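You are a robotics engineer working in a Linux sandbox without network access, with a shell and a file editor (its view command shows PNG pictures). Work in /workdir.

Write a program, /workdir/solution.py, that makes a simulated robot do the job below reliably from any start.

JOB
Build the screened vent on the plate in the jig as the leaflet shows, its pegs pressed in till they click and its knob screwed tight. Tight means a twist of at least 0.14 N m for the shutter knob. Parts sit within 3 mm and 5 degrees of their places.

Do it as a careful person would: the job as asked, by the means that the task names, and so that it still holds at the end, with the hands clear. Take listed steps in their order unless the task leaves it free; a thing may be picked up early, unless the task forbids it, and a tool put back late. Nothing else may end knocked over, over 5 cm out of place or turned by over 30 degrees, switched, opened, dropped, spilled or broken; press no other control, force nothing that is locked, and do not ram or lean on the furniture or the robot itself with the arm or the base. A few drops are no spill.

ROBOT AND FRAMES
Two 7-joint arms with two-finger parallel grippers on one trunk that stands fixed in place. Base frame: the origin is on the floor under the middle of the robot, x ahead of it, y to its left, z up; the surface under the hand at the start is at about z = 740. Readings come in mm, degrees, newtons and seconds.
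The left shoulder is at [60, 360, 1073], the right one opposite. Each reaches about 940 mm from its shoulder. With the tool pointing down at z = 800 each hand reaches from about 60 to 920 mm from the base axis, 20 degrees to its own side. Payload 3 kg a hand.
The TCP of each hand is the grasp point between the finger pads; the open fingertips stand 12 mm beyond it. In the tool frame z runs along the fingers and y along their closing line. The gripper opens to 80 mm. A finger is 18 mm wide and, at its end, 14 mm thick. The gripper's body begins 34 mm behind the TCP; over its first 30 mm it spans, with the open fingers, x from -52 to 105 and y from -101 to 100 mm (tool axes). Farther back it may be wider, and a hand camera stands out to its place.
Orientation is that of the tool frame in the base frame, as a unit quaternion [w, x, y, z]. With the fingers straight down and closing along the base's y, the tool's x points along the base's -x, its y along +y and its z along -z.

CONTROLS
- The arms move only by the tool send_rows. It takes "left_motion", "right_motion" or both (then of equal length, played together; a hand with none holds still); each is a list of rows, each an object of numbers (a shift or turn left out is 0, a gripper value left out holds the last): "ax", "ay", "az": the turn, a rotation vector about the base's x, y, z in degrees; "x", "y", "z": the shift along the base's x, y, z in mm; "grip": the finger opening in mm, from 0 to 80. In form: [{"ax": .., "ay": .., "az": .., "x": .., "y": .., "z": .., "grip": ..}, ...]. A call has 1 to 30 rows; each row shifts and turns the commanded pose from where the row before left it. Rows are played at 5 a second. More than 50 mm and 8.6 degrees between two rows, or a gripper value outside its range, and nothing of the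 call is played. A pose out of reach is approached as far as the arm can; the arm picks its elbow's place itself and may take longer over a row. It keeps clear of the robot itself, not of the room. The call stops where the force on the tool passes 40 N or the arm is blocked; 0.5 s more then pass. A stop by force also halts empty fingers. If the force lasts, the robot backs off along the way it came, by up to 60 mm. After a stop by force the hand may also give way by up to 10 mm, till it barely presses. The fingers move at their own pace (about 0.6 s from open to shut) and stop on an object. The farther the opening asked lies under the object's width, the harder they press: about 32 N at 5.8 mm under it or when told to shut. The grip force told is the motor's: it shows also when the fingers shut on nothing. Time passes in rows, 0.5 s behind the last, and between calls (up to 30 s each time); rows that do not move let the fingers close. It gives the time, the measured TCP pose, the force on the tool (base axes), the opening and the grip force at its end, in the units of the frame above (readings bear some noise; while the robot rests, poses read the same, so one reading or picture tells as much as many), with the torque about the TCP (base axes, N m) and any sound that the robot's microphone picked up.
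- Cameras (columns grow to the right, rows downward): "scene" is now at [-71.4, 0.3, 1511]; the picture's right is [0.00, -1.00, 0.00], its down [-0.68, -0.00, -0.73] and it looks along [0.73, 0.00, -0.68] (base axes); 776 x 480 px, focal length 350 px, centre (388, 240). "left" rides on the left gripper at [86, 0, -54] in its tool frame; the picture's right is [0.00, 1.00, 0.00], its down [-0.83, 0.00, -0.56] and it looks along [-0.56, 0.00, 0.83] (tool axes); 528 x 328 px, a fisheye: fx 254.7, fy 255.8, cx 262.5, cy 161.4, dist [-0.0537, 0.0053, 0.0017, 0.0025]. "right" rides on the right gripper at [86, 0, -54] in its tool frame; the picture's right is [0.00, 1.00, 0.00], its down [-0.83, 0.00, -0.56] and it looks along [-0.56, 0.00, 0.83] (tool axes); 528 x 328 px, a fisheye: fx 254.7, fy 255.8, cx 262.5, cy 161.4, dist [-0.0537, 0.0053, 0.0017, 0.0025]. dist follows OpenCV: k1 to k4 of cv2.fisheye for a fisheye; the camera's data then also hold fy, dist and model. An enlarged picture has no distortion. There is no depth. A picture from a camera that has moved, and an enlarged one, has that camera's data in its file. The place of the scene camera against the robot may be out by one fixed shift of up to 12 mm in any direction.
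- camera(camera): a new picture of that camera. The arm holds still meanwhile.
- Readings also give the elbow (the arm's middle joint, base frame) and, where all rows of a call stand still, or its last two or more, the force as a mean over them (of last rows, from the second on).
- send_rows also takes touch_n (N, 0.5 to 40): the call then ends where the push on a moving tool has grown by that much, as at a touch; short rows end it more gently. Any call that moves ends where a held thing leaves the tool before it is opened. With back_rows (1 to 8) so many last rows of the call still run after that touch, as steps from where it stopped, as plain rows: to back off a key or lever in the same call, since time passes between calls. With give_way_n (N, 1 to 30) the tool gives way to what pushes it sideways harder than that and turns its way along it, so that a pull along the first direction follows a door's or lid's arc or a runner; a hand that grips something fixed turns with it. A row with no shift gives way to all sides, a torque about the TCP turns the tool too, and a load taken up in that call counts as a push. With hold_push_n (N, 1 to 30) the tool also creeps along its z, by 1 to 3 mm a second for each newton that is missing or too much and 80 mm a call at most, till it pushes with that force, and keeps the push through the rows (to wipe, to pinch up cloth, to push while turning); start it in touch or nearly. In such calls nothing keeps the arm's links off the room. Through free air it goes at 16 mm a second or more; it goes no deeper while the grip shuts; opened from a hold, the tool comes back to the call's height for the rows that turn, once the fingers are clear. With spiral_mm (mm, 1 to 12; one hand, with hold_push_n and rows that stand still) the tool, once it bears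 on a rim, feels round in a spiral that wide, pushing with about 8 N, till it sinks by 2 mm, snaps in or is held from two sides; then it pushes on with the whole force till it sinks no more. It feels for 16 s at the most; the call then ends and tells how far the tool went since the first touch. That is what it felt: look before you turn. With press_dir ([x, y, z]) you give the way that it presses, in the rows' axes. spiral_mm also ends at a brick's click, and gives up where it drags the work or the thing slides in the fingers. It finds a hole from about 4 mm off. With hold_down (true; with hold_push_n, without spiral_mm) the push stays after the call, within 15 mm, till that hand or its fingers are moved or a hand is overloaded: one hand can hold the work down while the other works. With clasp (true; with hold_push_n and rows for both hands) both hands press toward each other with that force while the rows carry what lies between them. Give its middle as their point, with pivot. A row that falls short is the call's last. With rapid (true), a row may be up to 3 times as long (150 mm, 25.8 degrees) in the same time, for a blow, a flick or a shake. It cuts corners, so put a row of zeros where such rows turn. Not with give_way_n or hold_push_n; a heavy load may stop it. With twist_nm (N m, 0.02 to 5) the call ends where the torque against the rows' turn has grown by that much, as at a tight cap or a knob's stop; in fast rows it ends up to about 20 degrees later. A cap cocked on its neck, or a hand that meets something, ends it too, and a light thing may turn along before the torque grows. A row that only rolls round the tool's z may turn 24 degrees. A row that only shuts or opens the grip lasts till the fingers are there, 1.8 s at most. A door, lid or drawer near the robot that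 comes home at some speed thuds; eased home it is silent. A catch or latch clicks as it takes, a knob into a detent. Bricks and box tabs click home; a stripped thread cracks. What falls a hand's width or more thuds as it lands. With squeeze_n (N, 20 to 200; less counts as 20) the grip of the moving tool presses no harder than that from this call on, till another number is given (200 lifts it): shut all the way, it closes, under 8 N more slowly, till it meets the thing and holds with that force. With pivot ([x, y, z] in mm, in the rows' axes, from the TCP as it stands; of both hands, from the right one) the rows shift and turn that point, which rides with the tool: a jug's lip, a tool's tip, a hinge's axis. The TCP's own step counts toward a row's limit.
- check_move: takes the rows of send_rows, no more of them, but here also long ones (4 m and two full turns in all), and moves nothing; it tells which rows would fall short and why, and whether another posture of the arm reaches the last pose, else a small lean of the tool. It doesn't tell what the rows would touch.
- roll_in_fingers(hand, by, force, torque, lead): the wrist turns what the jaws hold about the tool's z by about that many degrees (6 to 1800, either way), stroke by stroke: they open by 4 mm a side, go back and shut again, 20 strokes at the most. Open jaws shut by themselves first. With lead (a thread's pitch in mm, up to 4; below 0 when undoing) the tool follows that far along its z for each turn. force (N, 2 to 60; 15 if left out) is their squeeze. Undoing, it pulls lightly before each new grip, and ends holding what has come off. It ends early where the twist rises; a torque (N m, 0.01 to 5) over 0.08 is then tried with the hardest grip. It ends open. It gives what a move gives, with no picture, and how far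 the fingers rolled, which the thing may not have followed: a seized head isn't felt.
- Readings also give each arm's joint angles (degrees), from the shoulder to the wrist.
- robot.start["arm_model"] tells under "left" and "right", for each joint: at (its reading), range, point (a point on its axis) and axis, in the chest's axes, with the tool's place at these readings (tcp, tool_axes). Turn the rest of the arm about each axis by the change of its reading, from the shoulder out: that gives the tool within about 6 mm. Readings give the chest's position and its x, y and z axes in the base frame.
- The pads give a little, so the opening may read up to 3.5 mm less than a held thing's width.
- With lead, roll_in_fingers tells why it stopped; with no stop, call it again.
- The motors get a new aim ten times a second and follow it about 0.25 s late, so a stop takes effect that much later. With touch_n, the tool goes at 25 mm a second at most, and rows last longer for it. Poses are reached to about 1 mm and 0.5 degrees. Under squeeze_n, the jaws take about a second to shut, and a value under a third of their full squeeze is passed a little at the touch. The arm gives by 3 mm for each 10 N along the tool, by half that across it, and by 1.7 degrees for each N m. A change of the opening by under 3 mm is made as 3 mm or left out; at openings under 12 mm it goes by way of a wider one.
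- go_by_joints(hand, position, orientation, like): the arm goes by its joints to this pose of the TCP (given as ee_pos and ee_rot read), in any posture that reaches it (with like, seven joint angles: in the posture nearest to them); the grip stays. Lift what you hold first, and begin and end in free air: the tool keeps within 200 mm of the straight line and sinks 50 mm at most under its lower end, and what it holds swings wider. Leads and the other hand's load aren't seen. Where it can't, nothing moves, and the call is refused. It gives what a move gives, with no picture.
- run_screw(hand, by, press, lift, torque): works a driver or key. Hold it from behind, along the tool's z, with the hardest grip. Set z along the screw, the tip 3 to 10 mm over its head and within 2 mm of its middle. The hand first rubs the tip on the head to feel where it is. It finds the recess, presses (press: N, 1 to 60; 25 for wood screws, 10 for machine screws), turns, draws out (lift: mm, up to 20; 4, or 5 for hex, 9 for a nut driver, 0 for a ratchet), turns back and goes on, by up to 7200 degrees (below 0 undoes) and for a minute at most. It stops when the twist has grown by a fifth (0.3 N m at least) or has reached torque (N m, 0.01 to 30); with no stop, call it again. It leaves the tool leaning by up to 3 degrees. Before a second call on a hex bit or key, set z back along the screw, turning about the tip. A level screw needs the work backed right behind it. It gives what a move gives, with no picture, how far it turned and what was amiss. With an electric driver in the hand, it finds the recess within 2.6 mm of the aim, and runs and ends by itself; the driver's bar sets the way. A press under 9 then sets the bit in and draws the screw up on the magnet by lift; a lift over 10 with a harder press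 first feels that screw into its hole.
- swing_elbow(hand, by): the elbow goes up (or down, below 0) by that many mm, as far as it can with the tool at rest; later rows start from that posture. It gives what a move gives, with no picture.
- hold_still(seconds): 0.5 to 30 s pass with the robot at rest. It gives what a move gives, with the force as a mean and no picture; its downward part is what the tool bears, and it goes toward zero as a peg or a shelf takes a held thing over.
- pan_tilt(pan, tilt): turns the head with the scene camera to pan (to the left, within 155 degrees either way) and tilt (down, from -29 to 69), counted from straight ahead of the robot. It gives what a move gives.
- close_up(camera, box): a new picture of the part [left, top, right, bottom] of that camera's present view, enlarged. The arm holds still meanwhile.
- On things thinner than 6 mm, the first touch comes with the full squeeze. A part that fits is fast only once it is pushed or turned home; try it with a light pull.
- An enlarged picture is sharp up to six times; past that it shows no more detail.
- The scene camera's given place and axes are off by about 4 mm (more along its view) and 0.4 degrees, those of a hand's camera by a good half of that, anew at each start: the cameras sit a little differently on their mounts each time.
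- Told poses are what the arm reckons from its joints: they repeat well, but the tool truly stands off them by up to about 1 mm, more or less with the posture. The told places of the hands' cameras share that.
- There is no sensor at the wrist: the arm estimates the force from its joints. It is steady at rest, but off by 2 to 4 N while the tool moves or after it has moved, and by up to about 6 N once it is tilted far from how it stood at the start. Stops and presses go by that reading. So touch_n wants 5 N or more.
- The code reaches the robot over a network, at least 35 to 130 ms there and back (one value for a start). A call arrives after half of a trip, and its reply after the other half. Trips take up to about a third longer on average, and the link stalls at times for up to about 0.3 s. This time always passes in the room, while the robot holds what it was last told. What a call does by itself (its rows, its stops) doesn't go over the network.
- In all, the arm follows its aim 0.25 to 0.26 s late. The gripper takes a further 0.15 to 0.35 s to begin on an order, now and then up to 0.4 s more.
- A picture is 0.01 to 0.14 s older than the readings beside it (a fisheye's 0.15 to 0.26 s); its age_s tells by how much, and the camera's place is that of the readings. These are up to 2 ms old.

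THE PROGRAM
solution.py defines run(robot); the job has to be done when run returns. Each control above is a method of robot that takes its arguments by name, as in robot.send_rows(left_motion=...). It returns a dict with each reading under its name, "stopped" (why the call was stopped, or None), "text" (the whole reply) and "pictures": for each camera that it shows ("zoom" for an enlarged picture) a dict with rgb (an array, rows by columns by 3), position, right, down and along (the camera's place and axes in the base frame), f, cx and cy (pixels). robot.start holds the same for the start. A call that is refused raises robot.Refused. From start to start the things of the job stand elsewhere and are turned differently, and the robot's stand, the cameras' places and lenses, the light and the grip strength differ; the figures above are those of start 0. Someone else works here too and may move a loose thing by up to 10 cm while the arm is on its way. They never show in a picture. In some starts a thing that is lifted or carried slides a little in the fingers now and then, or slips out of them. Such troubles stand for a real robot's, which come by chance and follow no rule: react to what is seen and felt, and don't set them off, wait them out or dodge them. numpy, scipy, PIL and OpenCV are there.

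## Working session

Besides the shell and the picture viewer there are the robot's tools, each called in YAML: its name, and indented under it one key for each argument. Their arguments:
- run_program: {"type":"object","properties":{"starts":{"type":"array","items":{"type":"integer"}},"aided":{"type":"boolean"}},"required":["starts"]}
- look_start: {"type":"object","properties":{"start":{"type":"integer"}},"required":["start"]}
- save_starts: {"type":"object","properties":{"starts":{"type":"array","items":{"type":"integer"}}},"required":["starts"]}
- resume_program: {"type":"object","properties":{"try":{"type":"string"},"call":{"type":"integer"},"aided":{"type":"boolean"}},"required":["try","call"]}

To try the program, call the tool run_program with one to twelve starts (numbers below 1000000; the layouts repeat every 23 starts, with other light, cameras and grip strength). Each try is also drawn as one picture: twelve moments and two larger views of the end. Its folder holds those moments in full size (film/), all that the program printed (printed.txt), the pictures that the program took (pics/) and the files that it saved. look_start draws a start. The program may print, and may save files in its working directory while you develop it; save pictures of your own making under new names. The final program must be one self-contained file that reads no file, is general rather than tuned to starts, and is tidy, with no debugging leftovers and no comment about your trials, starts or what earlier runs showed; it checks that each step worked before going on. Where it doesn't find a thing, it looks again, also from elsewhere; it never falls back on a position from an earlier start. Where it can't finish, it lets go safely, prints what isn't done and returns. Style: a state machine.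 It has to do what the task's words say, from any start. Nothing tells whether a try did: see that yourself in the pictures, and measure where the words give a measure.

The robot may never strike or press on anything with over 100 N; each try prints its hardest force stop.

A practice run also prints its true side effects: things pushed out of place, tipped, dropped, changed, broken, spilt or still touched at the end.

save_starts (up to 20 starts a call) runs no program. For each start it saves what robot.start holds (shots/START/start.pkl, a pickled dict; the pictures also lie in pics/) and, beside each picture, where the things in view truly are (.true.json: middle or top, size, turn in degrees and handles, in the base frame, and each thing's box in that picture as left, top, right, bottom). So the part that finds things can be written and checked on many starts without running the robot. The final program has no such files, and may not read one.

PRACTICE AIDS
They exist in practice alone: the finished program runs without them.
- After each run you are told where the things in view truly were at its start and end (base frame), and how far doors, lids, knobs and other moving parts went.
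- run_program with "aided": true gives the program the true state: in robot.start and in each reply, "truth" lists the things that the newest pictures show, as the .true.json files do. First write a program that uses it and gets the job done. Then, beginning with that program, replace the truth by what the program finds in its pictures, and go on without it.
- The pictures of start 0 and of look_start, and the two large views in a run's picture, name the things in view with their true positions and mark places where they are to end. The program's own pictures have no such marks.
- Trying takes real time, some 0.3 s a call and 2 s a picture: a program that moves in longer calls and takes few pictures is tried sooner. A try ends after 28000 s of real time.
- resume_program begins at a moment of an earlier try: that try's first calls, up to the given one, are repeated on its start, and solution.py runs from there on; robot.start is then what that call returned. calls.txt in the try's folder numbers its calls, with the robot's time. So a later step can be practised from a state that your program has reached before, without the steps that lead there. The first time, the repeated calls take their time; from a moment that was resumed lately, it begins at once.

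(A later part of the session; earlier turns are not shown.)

```bash
cd /workdir && cat src/h_job.py
```

```text
# ---------------------------------------------------------------- the job

POCKET_DEEP, SHUTTER_BACK = 5.5, 1.2
PEG_STARTED, PRESS_FORCE = 14.0, 33.0
STUD_TOP, KNOB_STARTED, THREAD_PITCH, STROKE, TWIST = SHUTTER_THICK + STUD_HIGH, 5.5, 1.0, 100.0, 0.3
MOST_VISITS = 9


class State(enum.Enum):
    SURVEY = "finding the jig"
    SCREEN = "the screen"
    SHUTTER = "the shutter"
    CLEAR = "clearing the room round the jig"
    FAR_GUIDE = "the far guide"
    NEAR_GUIDE = "the near guide"
    PEGS = "the pegs"
    KNOB = "the knob"
    TIGHTEN = "tightening the knob"
    CHECK = "the last check"
    DONE = "done"


class Seat:
    """Where a part belongs in the jig's frame, turned by any of the yaws, and the part that was last put there."""

    def __init__(self, shape, place, yaws):
        self.shape, self.place, self.yaws = shape, np.array(place, float), yaws
        self.part, self.started, self.presses, self.clicked = None, False, 0, False

    def goals(self, plate, shift=(0, 0, 0), tips=(0,)):
        """Poses in which the part may be let go, with their costs; it may be tipped outward where reach asks for it."""
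        lift = self.shape.boxes.half[0, 1] * np.sin(np.radians(tips))
        return [(plate @ pose(self.place + shift + Z * up, turn(Y * -tip) @ turn(Z * yaw)), 0.55 * tip)
                for yaw in self.yaws for tip, up in zip(tips, lift)]

    def offsets(self, t):
        """How far the corners of a long part, or the origin of a round one, lie from the seat at pose t."""
        marks = self.shape.boxes.corners()[0] * (not self.shape.turned)
        return min((apply(t, marks) - apply(seat, marks) for seat, _ in self.goals(np.eye(4))), key=np.linalg.norm)


class Job:
    """The steps of the job. Each does a piece of work, or sees that it is done, and gives the next state."""

    def __init__(self, robot):
        self.bench = Bench(Link(robot))
        self.handling = Handling(self.bench)
        self.screen = Seat(SCREEN, (0, 0, -POCKET_DEEP), (90, -90))
        self.shutter = Seat(SHUTTER, (0, 0, 0), (90, -90))
        self.far_guide, self.near_guide = Seat(GUIDE, (GUIDE_X, 0, 0), (-90,)), Seat(GUIDE, (-GUIDE_X, 0, 0), (90,))
        self.pegs = [Seat(PEG, (a * HOLE_X, b * HOLE_Y, GUIDE_THICK + PEG_HEAD / 2), range(0, 360, 10))
                     for a in (1, -1) for b in SIDES]
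        self.knob = Seat(KNOB, (0, 0, SHUTTER_THICK), (0,))

    @property
    def jig(self):
        return self.bench.all(JIG)[0]

    def loose(self, shape):
        """The parts of a shape that are not built in; searches for one if none is known."""
        known = self.bench.all(shape)
        if all(part.built_in for part in known) and not self.bench.search(shape, len(known) + 1, self.jig.middle):
            raise Trouble(f"a {shape.name} was not found")
        return [part for part in self.bench.all(shape) if not part.built_in]

    def see_plate(self, views):
        """The plate's pose as it appears in the views; once the guides hide much of it, they help to tell."""
        guides = [seat.part for seat in (self.far_guide, self.near_guide) if seat.part and seat.part.built_in]
        shape, fitted = (JIG_WITH_GUIDES, guides) if len(guides) == 2 else (JIG, [])
        found = fit(shape, self.jig.pose, views, self.bench.blockers(self.jig, *fitted), (3, 3, 2, 0, 0, 0.3))
        return found.pose if found.score > 0.25 else self.jig.pose

    def holds(self, seat, limits, shift=(0, 0, 0), level=False):
        """Looks whether the part that was put on a seat sits there, within the limits along the plate's axes.

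        The seat also notes whether the part is at least started. A part that is held down is known to be level.
        """
        part, seat.started = seat.part, False
        if part is None:
            return False
        views = [self.bench.look_down(apply(self.jig.pose, seat.place), max(seat.shape.radius + 30, 70), **way)
                 for way in (FIRST_VIEW, SECOND_VIEW)]
        plate = self.see_plate(views)
        blockers, last = self.bench.blockers(part), plate @ inverse(self.jig.pose) @ part.pose
        if seat.shape.turned:
            place = apply(plate, seat.place)
            found = best_of(fit(seat.shape, pose((x, y, place[2] + up)), views, blockers, (3, 3, 4, 0, 0, 0))
                            for x, y in (place[:2], last[:2, 3]) for up in range(0, 25, 4))
        elif level:
            found = best_of(fit(seat.shape, shifted(last, by * plate[:3, 1]), views, blockers, (3, 3, 1, 0, 0, 1))
                            for by in range(-28, 29, 4))
        else:
            found = settle(seat.shape, part.pose, views, blockers)
        offsets = np.abs(seat.offsets(inverse(plate) @ found.pose) - shift).max(0)
        log('holds', fmt(found), offsets.round(1), 'plate', (plate - self.jig.pose)[:3, 3].round(1), truth(seat.shape.name, found.pose[:3, 3]))
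        if found.score > 0.8 * HABITS[seat.shape].least_score:
            part.pose, part.rough = self.jig.pose @ inverse(plate) @ found.pose, False
            seat.started = np.all(offsets < (12, 28 if level else 12, 26))
        part.built_in = seat.started and np.all(offsets < limits)
        if part.built_in and not seat.shape.turned:
            height = apply(self.jig.pose, seat.place)[2]
            part.pose = pose((*part.pose[:2, 3], height), turn(Z * heading(part.pose[:3, 0])))
        return part.built_in

    def bring(self, seat, grasps, goals):
        """Fetches the handiest part for a seat; gives the plan."""
        def handiness(part):
            plan = self.handling.plan_direct(part, grasps, goals, self.handling.endings(part, grasps, goals))
            return plan.cost, part.middle[0]

        parts = self.loose(seat.shape)
        return self.handling.fetch(min(parts, key=handiness) if len(parts) > 1 else parts[0], grasps, goals)

    def hover(self, plan, height, tolerance):
        """Holds the part at a height over its goal."""
        self.bench.travel(plan.hand, raised(plan.goal @ plan.hand.grasp, 25))
        self.handling.line_up(plan.hand, self.jig, raised(inverse(self.jig.pose) @ plan.goal, height), tolerance)

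    def leave(self, seat, plan):
        for other in (self.far_guide, self.near_guide, *self.pegs):
            if other.part is plan.hand.part:
                other.part = None
        seat.part = plan.hand.part
        self.handling.let_go(plan.hand, plan.opening)

    def survey(self):
        for hand in self.bench.hands:
            self.bench.park(hand)
            hand.calibrate()
        self.bench.survey()
        return State.SCREEN

    def point_at(self, point, without, height):
        """Brings shut fingers to a height over a point; gives the hand, and its pose when it touches the point."""
        plan = self.handling.plan_at(pose(point), pointing_poses(), without)
        hand, tool = plan.hand, plan.goal @ plan.grasp
        self.bench.travel(hand, raised(tool, height + 15))
        hand.grip(0)
        hand.correct(raised(tool, height), 5)
        return hand, tool

    def rub_screen_in(self):
        """Slides a screen that rests on the pocket's rim to the middle, under a light finger."""
        part = self.screen.part
        lack = (self.jig.pose[:3, 3] - part.middle) * [1, 1, 0]
        hand, _ = self.point_at(apply(part.pose, Z * SCREEN_THICK), [part], 8)
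        hand.move(raised(hand.aim, -18), 1.5, touch_n=6)
        log('touch', fmt(hand.tool), fmt(_))
        hand.move(raised(hand.aim, -1.5), 1.5)
        hand.move(shifted(hand.aim, lack + unit(lack)), 1.0)
        log('dragged', fmt(hand.tool), hand.reading('contact_force'), truth('screen'))
        hand.rub(2.5 * X, 2.5 * Y, 1.5)
        log('rubbed', fmt(hand.tool), hand.reading('contact_force'), truth('screen'))
        hand.move(raised(hand.aim, HOVER), 12)
        part.pose = shifted(part.pose, lack)

    def fit_screen(self):
        if self.holds(self.screen, (2, 2, 3.3)):
            return State.SHUTTER
        if self.screen.started:
            self.rub_screen_in()
            return State.SCREEN
        plan = self.bring(self.screen, bar_grasps(SCREEN, (3.2,)), self.screen.goals(self.jig.pose, Z * 4.3))
        self.hover(plan, 6, 0.8)
        self.handling.lower(plan.hand, plan.goal[2, 3])
        plan.hand.rub(2.2 * X, 2.2 * Y, 3)
        self.leave(self.screen, plan)
        return State.SCREEN

    def fit_shutter(self):
        """The shutter goes down a little toward the robot, which leaves more room for the far guide."""
        if self.holds(self.shutter, (1.5, 6, 5), -SHUTTER_BACK * X):
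            return State.CLEAR
        plan = self.bring(self.shutter, bar_grasps(SHUTTER, (8, 6)), self.shutter.goals(self.jig.pose, -SHUTTER_BACK * X))
        self.hover(plan, 4, 0.7)
        self.handling.lower(plan.hand, plan.goal[2, 3])
        self.leave(self.shutter, plan)
        return State.SHUTTER

    def peg_task(self, seat):
        return peg_grasps_to_insert(), seat.goals(self.jig.pose, Z * (PEG_LONG - PEG_HEAD - PEG_STARTED))

    def knob_task(self):
        return round_grasps(20, 31, range(-30, 31, 10)), [
            (self.jig.pose @ pose(Z * (STUD_TOP - KNOB_STARTED), turn(Z * yaw)), 0) for yaw in range(0, 360, 45)]

    def clear(self):
        """Small parts beside the jig are moved away while the hand can still get at them."""
        for shape, count in ((KNOB, 1), (PEG, 4)):
            if not self.bench.search(shape, count, self.jig.middle):
                raise Trouble(f"a {shape.name} was not found")
        for part in self.bench.all(PEG) + self.bench.all(KNOB):
            if self.jig.boxes.distance(part.middle).min() < 70:
                seat = min(self.pegs, key=lambda seat: np.linalg.norm(apply(self.jig.pose, seat.place) - part.middle))
                self.handling.clear_away(part, *(self.peg_task(seat) if part.shape is PEG else self.knob_task()))
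                return State.CLEAR
        return State.FAR_GUIDE

    def slide_shutter(self, height, width, press):
        """Takes the shutter by its stud or knob and slides it to the middle, then on toward the far guide."""
        part, (away, along) = self.shutter.part, self.jig.pose[:3, :2].T
        grasps = round_grasps(SHUTTER_THICK + height, width, range(-30, 31, 10))
        plan = self.handling.plan_at(part.pose, grasps, [part, self.knob.part])
        hand = plan.hand
        self.bench.travel(hand, raised(part.pose @ plan.grasp, 30))
        view = hand.look(part.boxes.grown(25).corners())
        seen = self.handling.see_thing(view, part, part.pose).pose
        middle = seen[:3, 3] + self.jig.pose[:3, 3] - part.pose[:3, 3]
        hand.grip(plan.opening)
        hand.shift(view.tool, seen @ plan.grasp, 4, touch_n=9)
        hand.grip(0)
        for _ in range(4):
            seen = self.handling.see_thing(hand.look(part.boxes.grown(25).corners()), part, seen).pose
            lack = (middle - seen[:3, 3]) @ along
            log('slide lack', round(lack, 1), truth('shutter'))
            if abs(lack) < 0.8:
                break
            before = hand.tool
            hand.move(shifted(hand.aim, lack * along), 1.5, rest=1, touch_n=12)
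            seen = shifted(seen, hand.tool[:3, 3] - before[:3, 3])
        part.pose = shifted(seen, self.jig.pose[:3, 3] - middle)
        if press:
            hand.move(shifted(hand.aim, press * away), 1.0, touch_n=8)
            part.pose = shifted(part.pose, SHUTTER_BACK * away)
        hand.grip(plan.opening)
        hand.move(raised(hand.aim, HOVER), 12)

    def guide_task(self, seat):
        inward = -np.sign(seat.place[0])
        return bar_grasps(GUIDE, (5.5,)), seat.goals(self.jig.pose, 0.9 * inward * X, (0, 4, 8, 11) if inward < 0 else (0,))

    def take_off_stray_guide(self, seat):
        for part in self.loose(GUIDE):
            if self.jig.boxes.distance(part.middle).min() < 20 and part.middle[2] > self.jig.pose[2, 3]:
                self.handling.clear_away(part, *self.guide_task(seat))

    def put_guide(self, seat):
        plan = self.bring(seat, *self.guide_task(seat))
        hand, (across, along) = plan.hand, self.jig.pose[:3, :2].T
        self.hover(plan, 14, 0.7)
        for sway in (2.5, 3.5, 0):
            if self.handling.lower(hand, plan.goal[2, 3]) < 6:
                hand.move(shifted(hand.aim, 3.5 * np.sign(seat.place[0]) * across), 1.0, touch_n=6)
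                self.leave(seat, plan)
                return
            hand.rub(sway * along, 0.2 * sway * across, 3)
        raise Trouble("the guide does not go down between the posts")

    def fit_far_guide(self):
        if self.holds(self.far_guide, (1.8, 2, 5)):
            return State.NEAR_GUIDE
        self.take_off_stray_guide(self.far_guide)
        if not self.holds(self.shutter, (1.9, 7, 5), -SHUTTER_BACK * X):
            return State.SHUTTER
        self.put_guide(self.far_guide)
        return State.FAR_GUIDE

    def fit_near_guide(self):
        if self.holds(self.near_guide, (1.8, 2, 5)):
            return State.PEGS
        self.take_off_stray_guide(self.near_guide)
        if not self.holds(self.shutter, (4, 28, 4), level=True):
            return State.SHUTTER
        self.slide_shutter(3, 6, 7)
        self.put_guide(self.near_guide)
        return State.NEAR_GUIDE

    def start_peg(self, seat):
        """Stands a peg in its hole."""
        plan = self.bring(seat, *self.peg_task(seat))
        hand, guide = plan.hand, (self.far_guide if seat.place[0] > 0 else self.near_guide).part
        self.bench.travel(hand, shifted(plan.goal @ hand.grasp, 25 * Z - 22 * plan.goal[:3, 0]))
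        view = self.handling.see_held(hand, 25)
        seen = self.handling.see_thing(view, guide, guide.pose, hand).pose
        mouth = min((apply(seen, (a * HOLE_Y, GUIDE_HOLE, GUIDE_THICK)) for a in SIDES),
                    key=lambda point: np.linalg.norm(point - plan.goal[:3, 3]))
        target = pose(mouth + Z * (PEG_TIP + 4), plan.goal[:3, :3]) @ hand.grasp
        hand.shift(view.tool, target, 8, touch_n=8)
        hand.correct(target, 2, touch_n=8)
        for sway in (2, 3.5, 0):
            if self.handling.lower(hand, mouth[2] + PEG_TIP - PEG_STARTED, 2, 3) < PEG_STARTED - 7:
                seat.presses, seat.clicked = 0, False
                self.leave(seat, plan)
                return
            hand.rub(sway * X, sway * Y, 2)
        raise Trouble("the peg does not find its hole")

    def press_peg(self, seat):
        """Presses a peg home with the shut fingers, and listens for the click."""
        hand, tool = self.point_at(apply(self.jig.pose, seat.place + Z * (PEG_HEAD / 2 + 0.5)), [seat.part], 28)
        self.bench.link.heard.clear()
        hand.move(raised(hand.aim, -44), 2, touch_n=PRESS_FORCE + 2 * min(seat.presses, 2))
        log('pressed', (hand.tool[:3, 3] - tool[:3, 3]).round(1), self.bench.link.heard)
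        hand.move(raised(hand.aim, HOVER), 12)
        seat.presses += 1
        seat.clicked |= bool(self.bench.link.heard & {"snap", "click"})

    def fit_pegs(self):
        """A peg counts as home when it has clicked and is down, or stays quite down under three presses."""
        seat = next((seat for seat in self.pegs if not (seat.part and seat.part.built_in)), None)
        if seat is None:
            return State.KNOB
        if not self.holds(seat, (3, 3, 3.5 if seat.clicked else 2 if seat.presses >= 3 else 0)):
            (self.press_peg if seat.started else self.start_peg)(seat)
        return State.PEGS

    def fit_knob(self):
        if self.holds(self.knob, (4, 12, 8.5)):
            return State.TIGHTEN
        plan = self.bring(self.knob, *self.knob_task())
        hand, shutter = plan.hand, self.shutter.part
        goal = pose(Z * (STUD_TOP + 3), shutter.pose[:3, :3].T @ plan.goal[:3, :3])
        self.bench.travel(hand, raised(shutter.pose @ goal @ hand.grasp, 20))
        self.handling.line_up(hand, shutter, goal, 0.6)
        for sway in (1.5, 2.5, 0):
            if self.handling.lower(hand, plan.goal[2, 3], 1.0) < 2.5:
                self.leave(self.knob, plan)
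                return State.KNOB
            hand.rub(sway * X, sway * Y, 2.5)
        raise Trouble("the knob does not go onto the stud")

    def plan_strokes(self, knob):
        """The hand, and its grasp in the knob's frame, that can turn the knob through a whole stroke."""
        grasps, plans = round_grasps(20, 31, range(-24, 25, 6)), []
        for hand in self.bench.hands:
            costs = grasps.costs + sum(self.handling.rate(hand, grasps, self.knob.part, knob @ pose(rotation=turn(-Z * by)))
                                       for by in np.linspace(0, STROKE, 6))
            rolls = np.array([hand.posture(knob @ pose(rotation=turn(-Z * by)) @ grasps.tools)[3] for by in (0, STROKE)])
            costs[np.abs(rolls[1] - rolls[0]) > STROKE + 60] = np.inf
            i = costs.argmin()
            plans.append(Plan(costs[i], hand, grasps.tools[i], 31, grasps.openings[i], knob))
        if np.isinf(cheapest(plans).cost):
            raise Trouble("no hand can turn the knob")
        return cheapest(plans)

    def tighten(self):
        part = self.knob.part
        plan = self.plan_strokes(pose(part.pose[:3, 3]))
        hand, axis = plan.hand, plan.goal[:3, 3]
        self.bench.travel(hand, raised(plan.goal @ plan.grasp, HOVER))
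        view = hand.look(part.boxes.grown(60).corners())
        axis = self.handling.see_thing(view, part, part.pose).pose[:3, 3]
        hand.grip(plan.opening)
        hand.shift(view.tool, pose(axis) @ plan.grasp, 5, touch_n=9)
        seated, firm = self.jig.pose[2, 3] + SHUTTER_THICK, 0
        for stroke in range(45):
            start = pose((*axis[:2], max(axis[2] - stroke * THREAD_PITCH * STROKE / 360, seated))) @ plan.grasp
            hand.correct(start, 30, turn_pace=8.2)
            if apart(hand.tool, start)[0] > 1.2:
                hand.correct(start, 2)
            hand.grip(0)
            if abs(hand.gap - 30) > 3:
                raise Trouble("the fingers missed the knob")
            before, push = hand.tool, 1.5 if stroke < 4 else 0.3
            stopped = hand.follow([shifted(turned(hand.aim, -Z * STROKE * share, axis), -Z * push * share)
                                   for share in np.linspace(0.05, 1, 20)], turn_pace=7.5 if not firm else 2, 
                                  twist_nm=TWIST if stroke < 28 else 0.7 * TWIST)
            log('stroke', stroke, round(apart(before, hand.tool)[1]), truth('knob'), truth('shutter'))
            firm = firm + 1 if stopped and (not firm or apart(before, hand.tool)[1] < 20) else 0
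            hand.grip(plan.opening)
            if firm == 2:
                hand.move(raised(hand.aim, HOVER), 12)
                return State.CHECK
        raise Trouble("the knob does not get tight")

    def check(self):
        """Turning the knob slides the shutter, so that is brought back to the middle before all is looked over."""
        if not self.holds(self.shutter, (2.5, 1.6, 4), level=True):
            if not self.shutter.started:
                raise Trouble("the shutter is not seen in its place")
            self.slide_shutter(20, 31, 0)
            return State.CHECK
        if not all(self.holds(seat, (3, 3, 3.5)) for seat in self.pegs):
            return State.PEGS
        return State.DONE if self.holds(self.knob, (4, 4, 3.5)) else State.KNOB

    def step(self, state):
        return {State.SURVEY: self.survey, State.SCREEN: self.fit_screen, State.SHUTTER: self.fit_shutter,
                State.CLEAR: self.clear, State.FAR_GUIDE: self.fit_far_guide, State.NEAR_GUIDE: self.fit_near_guide,
                State.PEGS: self.fit_pegs, State.KNOB: self.fit_knob, State.TIGHTEN: self.tighten,
                State.CHECK: self.check}[state]()

    def free_hands(self):
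        """Gets both hands empty and clear; tells whether that worked."""
        for _ in range(3):
            with reported("getting clear"):
                for hand in self.bench.hands:
                    self.handling.recover(hand)
                return True
        return False

    def withdraw(self):
        for hand in self.bench.hands:
            with reported("withdrawing"):
                if hand.part:
                    self.handling.lower(hand, TABLE_HEIGHT, 3)
                    self.handling.let_go(hand, hand.gap + 8)
                self.bench.park(hand)

    def work(self, state=State.SURVEY):
        """Runs the steps; a step that makes no headway in several visits ends the job."""
        visits = collections.Counter()
        while state is not State.DONE:
            progress = state, sum(thing.built_in for thing in self.bench.things)
            visits[progress] += 1
            if visits[progress] > MOST_VISITS:
                break
            with reported(state.value):
                state = self.step(state)
                continue
            if not self.free_hands():
                break
        self.withdraw()
        left = [later.value for later in State][list(State).index(state):-1]
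        print("Not done: " + ", ".join(left) if left else "The vent is built.")


def run(robot):
    Job(robot).work()
```

```bash
cd /workdir && cat src/g_handling.py
```

```text
# ---------------------------------------------------------------- taking and putting down

HOVER = 45.0
STAGING_COST, TIGHT_COST = 4.0, 6.0
STAGES = [np.array([x, y, TABLE_HEIGHT]) for x in (480, 420, 540) for y in range(-330, 331, 55)]


def grasps_to_carry(part):
    if part.shape is PEG:
        return peg_grasps_to_carry(part.pose)
    if part.shape is KNOB:
        return round_grasps(19, 31, range(-60, 61, 15))
    depths = {SCREEN: (4.2,), SHUTTER: (9.5, 7), GUIDE: (14, 9, 5)}[part.shape]
    return bar_grasps(part.shape, depths, (0,) if part.shape is SCREEN else (0, -8, 8, -14, 14))


def last_grasps(grasps, endings):
    """For each hand, the grasps that serve best at the goal."""
    return {hand: grasps.best(costs, 25) for hand, (costs, _) in endings.items()}


class Handling:
    """Plans and makes the moves that bring a part from one place to another."""

    def __init__(self, bench):
        self.bench = bench

    def rate(self, hand, grasps, part, t):
        return rate(hand, grasps, t, self.bench.boxes(part) + TABLE, part.shape.boxes)

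    def endings(self, part, grasps, goals):
        """For each hand, each grasp's least cost at the goals (pairs of pose and cost), and which goal that is."""
        table = {hand: np.array([self.rate(hand, grasps, part, t) + cost for t, cost in goals])
                 for hand in self.bench.hands}
        return {hand: (grasps.costs + costs.min(0), costs.argmin(0)) for hand, costs in table.items()}

    def plan_direct(self, part, grasps, goals, endings):
        plans = []
        for hand, (costs, which) in endings.items():
            costs = costs + self.rate(hand, grasps, part, part.pose)
            i = costs.argmin()
            plans.append(Plan(costs[i], hand, grasps.tools[i], grasps.widths[i], grasps.openings[i],
                              goals[which[i]][0]))
        return cheapest(plans)

    def free_stages(self, part):
        """Poses on the table, near the robot, where the part would lie well clear of everything."""
        yaws = range(0, 360, 30)
        others, places = self.bench.boxes(part), []
        for place in sorted(STAGES, key=lambda place: abs(place[1] - part.middle[1] / 2) + 3 * abs(place[0] - 480)):
            poses = np.array([lying(part.shape, place, yaw) for yaw in yaws])
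            poses = poses[part.shape.boxes.clearance(poses, others, 50) >= 50]
            places += [poses] if len(poses) else []
        return places

    def plan_by_stages(self, part, lasts):
        """The best move to a free place where the part can be taken anew with one of the last grasps of a hand."""
        carry = grasps_to_carry(part)
        firsts = {hand: carry.best(carry.costs + self.rate(hand, carry, part, part.pose), 40)
                  for hand in self.bench.hands}
        plans = []
        for rank, poses in enumerate(self.free_stages(part)[:14]):
            for t in poses:
                onward = min(np.min(last.costs + self.rate(hand, last, part, t), initial=np.inf)
                             for hand, last in lasts.items())
                for hand, first in firsts.items():
                    if np.isfinite(onward) and len(first.costs):
                        costs = first.costs + self.rate(hand, first, part, t)
                        i = costs.argmin()
                        cost = costs[i] + onward + 0.1 * rank + apart(part.pose, t)[1] / 400
                        plans.append(Plan(cost, hand, first.tools[i], first.widths[i], first.openings[i], t))
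            if rank >= 2 and np.isfinite(cheapest(plans).cost):
                break
        return cheapest(plans)

    def tightness(self, part, carry, t):
        """The least cost of taking a part at pose t."""
        return min(np.min(carry.costs + self.rate(hand, carry, part, t)) for hand in self.bench.hands)

    def free_runs(self, part):
        """For each way in which a part can be slid to a place where it can be taken: the best length and its cost."""
        others, carry, runs = self.bench.boxes(part), grasps_to_carry(part), np.arange(20, 141, 15)
        carry, leeway = carry.best(carry.costs, 200), min(part.shape.boxes.clearance(part.pose, others)[0], 0) - 4
        for way in map(direction, range(0, 360, 15)):
            ends = np.array([shifted(part.pose, way * run) for run in runs])
            rooms = part.shape.boxes.clearance(ends, others)
            costs = [self.tightness(part, carry, t) + run / 40 - room / 6 for t, run, room in
                     zip(ends[np.minimum.accumulate(rooms) > leeway], runs, rooms)]
            if np.isfinite(costs).any():
                yield way, runs[np.argmin(costs)], min(costs)

    def plan_push(self, part):
        """The best push out of a tight place, from the plan's grasp to its goal; a peg may be hooked by its head."""
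        obstacles, pushers, plans = self.bench.boxes(part).grown(-1.5) + TABLE, pointing_poses((0, -1, 1)), []
        corners, centre = part.corners, np.average(part.boxes.middle, 0, part.boxes.half.prod(1))
        levels = [corners[:, 2].min() + 0.22 * np.ptp(corners[:, 2])] + [part.pose[2, 3] + 4.2] * (part.shape is PEG)
        for (way, run, cost), (hooked, level) in itertools.product(self.free_runs(part), enumerate(levels)):
            along, across = np.abs(way @ pushers.tools[:, :3, :2]).T
            behind = np.max((centre - corners[corners[:, 2] > level]) @ way)
            behind += 2 + (9 - 5 * hooked) * along + pushers.widths / 2 * across
            starts = pose((*centre[:2], level)) @ pushers.tools
            starts[:, :3, 3] -= np.outer(behind, way)
            for hand in self.bench.hands:
                costs = np.zeros(len(starts))
                for by in np.linspace(0, run + 2, 5):
                    costs = np.maximum(costs, rate(hand, pushers._replace(tools=starts), pose(way * by), obstacles, NOTHING))
                    i = np.argmin(costs + pushers.costs)
                    if by > min(run, 45):
                        plans.append(Plan(costs[i] + pushers.costs[i] + cost + 3 * hooked + 5 * (by < run), hand,
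                                          starts[i], 0, pushers.openings[i], shifted(starts[i], way * by)))
        return cheapest(plans)

    def push(self, part, plan):
        hand, way = plan.hand, plan.goal[:3, 3] - plan.grasp[:3, 3]
        self.bench.travel(hand, raised(plan.grasp, HOVER))
        view = hand.look(part.boxes.grown(8).corners())
        seen = self.see_thing(view, part, part.pose)
        if seen.share < 0.8 * HABITS[part.shape].least_score:
            return
        hand.grip(plan.opening)
        start = shifted(plan.grasp, (seen.pose[:3, 3] - part.pose[:3, 3]) * [1, 1, 0])
        hand.shift(view.tool, raised(start, 12), 12, touch_n=12)
        if hand.correct(start, 2, touch_n=8):
            raise Trouble(f"the fingers met something beside the {part.shape.name}")
        log('   pushing from', fmt(hand.tool), fmt(start))
        hand.move(shifted(hand.aim, way), 3, touch_n=9)
        part.pose = shifted(part.pose, (hand.tool[:3, 3] - start[:3, 3]) * [1, 1, 0])
        hand.move(shifted(hand.aim, -2 * unit(way)), 2)
        hand.move(raised(hand.aim, HOVER), 12)

    def move_neighbour(self, part):
        """Puts aside the nearest loose part that can be taken, if one lies close by; tells whether it did."""
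        def distance(other):
            return part.shape.boxes.clearance(part.pose, other.boxes, 200)[0]

        for other in sorted(self.bench.standing([part]), key=distance):
            if other.shape in PARTS and not other.built_in and distance(other) < 110:
                self.bench.locate(other)
                carry = grasps_to_carry(other)
                plan = self.plan_by_stages(other, dict.fromkeys(self.bench.hands, carry.best(carry.costs, 25)))
                if np.isfinite(plan.cost):
                    self.stage(other, plan)
                    return True
        return False

    def make_room(self, part):
        """Finds a part, and gets it out of a place that is too tight for the fingers or where they kept failing."""
        for _ in range(6):
            self.bench.locate(part)
            cost = self.tightness(part, grasps_to_carry(part), part.pose) + 2 * TIGHT_COST * (part.misses >= 2)
            plan = self.plan_push(part) if cost > TIGHT_COST else Plan()
            log('   tight', round(cost, 1))
            if plan.cost < cost:
                part.misses = 0
                self.push(part, plan)
            elif np.isfinite(cost) or not self.move_neighbour(part):
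                return
        self.bench.locate(part)

    def see_thing(self, view, thing, expected, hand=None):
        """Fits a standing thing in one view, close to where it is expected."""
        small = thing.shape.turned
        freedom = (3, 3, 0.3, 0.2, 0.2, 4) if small else (3, 3, 2 if thing.shape is SCREEN else 0.1, 0.05, 0.05, 2)
        held = hand.load.at(view.tool).grown(1) if hand else NOTHING
        return fit(thing.shape, expected, [view], self.bench.blockers(thing) + held, freedom)

    def see_held(self, hand, margin=8):
        """Measures how the part sits in the fingers; gives the view."""
        hand.check_hold()
        view = hand.look(hand.load.at(hand.tool).grown(margin).corners())
        shape, expected = hand.part.shape, view.tool @ inverse(hand.grasp)
        freedom = (3, 1, 3, 1, 4, 1) if shape not in (PEG, KNOB) else (1.5, 0.5, 1.5, 0.1, 0.1, 0.1)
        seen = fit(shape, expected, [view], NOTHING, freedom, 2.5, view.tool[:3, :3])
        log('   held', fmt(seen), 'moved', fmt(inverse(expected) @ seen.pose))
        if seen.share > 0.7 * HABITS[shape].least_score:
            hand.grasp = inverse(seen.pose) @ view.tool
        return view

    def pick(self, part, plan):
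        """Takes a part and lifts it a little; false if it no longer lay as planned."""
        hand = plan.hand
        if hand.gap < 70:
            hand.grip(80)
        self.bench.travel(hand, raised(part.pose @ plan.grasp, HOVER))
        around = part.boxes.grown(8).corners()
        view = hand.look(around)
        seen = self.see_thing(view, part, part.pose)
        if seen.share < 0.8 * HABITS[part.shape].least_score or apart(seen.pose, part.pose)[0] > 5:
            return False
        hand.grip(plan.opening)
        part.misses += 1
        target = seen.pose @ plan.grasp
        hand.shift(view.tool, raised(target, 12), 12, touch_n=12)
        if hand.correct(target, 2.5, touch_n=9):
            raise Trouble(f"the fingers met something beside the {part.shape.name}")
        for _ in range(3 * (part.shape is SCREEN)):
            view = hand.look(around)
            seen = self.see_thing(view, part, seen.pose)
            target = seen.pose @ plan.grasp
            lack = target[:3, 3] - view.tool[:3, 3]
            if abs(lack[2]) < 0.5 and np.linalg.norm(lack) < 1.2:
                break
            hand.shift(view.tool, shifted(view.tool, 0.8 * lack), 2, touch_n=9)
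        hand.grip(0)
        if not -4 < hand.gap - plan.width < 2.5:
            raise Trouble(f"the fingers missed the {part.shape.name}")
        hand.part, hand.grasp, part.misses = part, plan.grasp, 0
        stopped = hand.move(raised(hand.aim, 25), 6)
        if stopped:
            raise Trouble(stopped)
        self.see_held(hand)
        return True

    def let_go(self, hand, opening):
        part = hand.part
        part.put(hand.tool @ inverse(hand.grasp))
        hand.part = None
        hand.grip(opening)
        hand.move(raised(hand.aim, HOVER), 12)

    def set_down(self, plan):
        """Lays the held part on the table at the plan's goal."""
        hand, part = plan.hand, plan.hand.part
        target = plan.goal @ hand.grasp
        self.bench.travel(hand, raised(target, HOVER))
        hand.correct(raised(target, 8), 12, touch_n=12)
        hand.correct(raised(target, 1.2), 1.5, touch_n=6)
        self.let_go(hand, plan.opening + 4)
        part.pose = plan.goal

    def recover(self, hand):
        """Gets a hand clear after a step that did not work; what it still holds goes back to where it lay."""
        part = hand.part
        if part and hand.gap < 3:
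            last = hand.tool @ inverse(hand.grasp)
            hand.part, part.pose = None, raised(last, part.pose[2, 3] - last[2, 3])
        if not hand.part and 0.5 < hand.gap < 70:
            hand.grip(hand.gap + 6)
        hand.aim = hand.tool
        if hand.tool[2, 3] < TABLE_HEIGHT + 130:
            hand.move(raised(hand.aim, HOVER), 10)
        if hand.part:
            self.set_down(Plan(hand=hand, opening=hand.gap + 6, goal=part.pose))

    def stage(self, part, plan):
        if self.pick(part, plan):
            self.set_down(plan)

    def fetch(self, part, grasps, goals):
        """Takes a part so that it can go to one of the goals, laying it down and taking it anew if that is better."""
        endings = self.endings(part, grasps, goals)
        for attempt in range(6):
            self.make_room(part)
            direct = self.plan_direct(part, grasps, goals, endings)
            floor = min(costs.min() for costs, _ in endings.values())
            staged = Plan()
            if direct.cost > floor + STAGING_COST * (1 + attempt):
                staged = self.plan_by_stages(part, last_grasps(grasps, endings))
            if staged.cost + STAGING_COST < direct.cost:
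                self.stage(part, staged)
            elif np.isinf(direct.cost):
                raise Trouble(f"the {part.shape.name} cannot be taken where it lies")
            elif self.pick(part, direct):
                return direct
        raise Trouble(f"the {part.shape.name} could not be taken")

    def clear_away(self, part, grasps, goals):
        """Moves a part to a free place from which it can go on to one of the goals."""
        self.make_room(part)
        plan = self.plan_by_stages(part, last_grasps(grasps, self.endings(part, grasps, goals)))
        if np.isinf(plan.cost):
            raise Trouble(f"the {part.shape.name} cannot be taken where it lies")
        self.stage(part, plan)

    def line_up(self, hand, base, goal, tolerance):
        """Brings the held part to a pose given in the frame of a standing thing, seeing both in one picture."""
        seen = base.pose
        for attempt in range(4):
            view = self.see_held(hand, 25)
            seen = self.see_thing(view, base, seen, hand).pose
            target = seen @ goal @ hand.grasp
            corners = hand.load.corners().reshape(-1, 3)
            lack = apply(target, corners) - apply(view.tool, corners)
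            log('   lack', lack.mean(0).round(2), np.abs(lack).max(0).round(2))
            if np.abs(lack / (1, 1, 2)).max() < tolerance:
                return
            stopped = hand.shift(view.tool, between(view.tool, target, 1 if attempt == 0 else 0.8)[0], 4, touch_n=10)
            if stopped:
                raise Trouble(stopped)

    def lower(self, hand, floor, pace=1.5, beyond=7.0):
        """Lowers the held part till it bears; gives how far its origin then is above the floor."""
        def height():
            return (hand.tool @ inverse(hand.grasp))[2, 3] - floor

        hand.move(raised(hand.aim, -max(height(), 0) - beyond), pace, touch_n=6)
        hand.check_hold()
        log('   height', round(height(), 1))
        return height()

    def plan_at(self, t, grasps, without=()):
        """The best of the grasps, with either hand, of something that stays where it is."""
        obstacles, plans = self.bench.boxes(*without) + TABLE, []
        for hand in self.bench.hands:
            costs = grasps.costs + rate(hand, grasps, t, obstacles, NOTHING)
            i = costs.argmin()
            plans.append(Plan(costs[i], hand, grasps.tools[i], grasps.widths[i], grasps.openings[i], t))
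        if np.isinf(cheapest(plans).cost):
            raise Trouble("the fingers cannot get there")
        return cheapest(plans)
```

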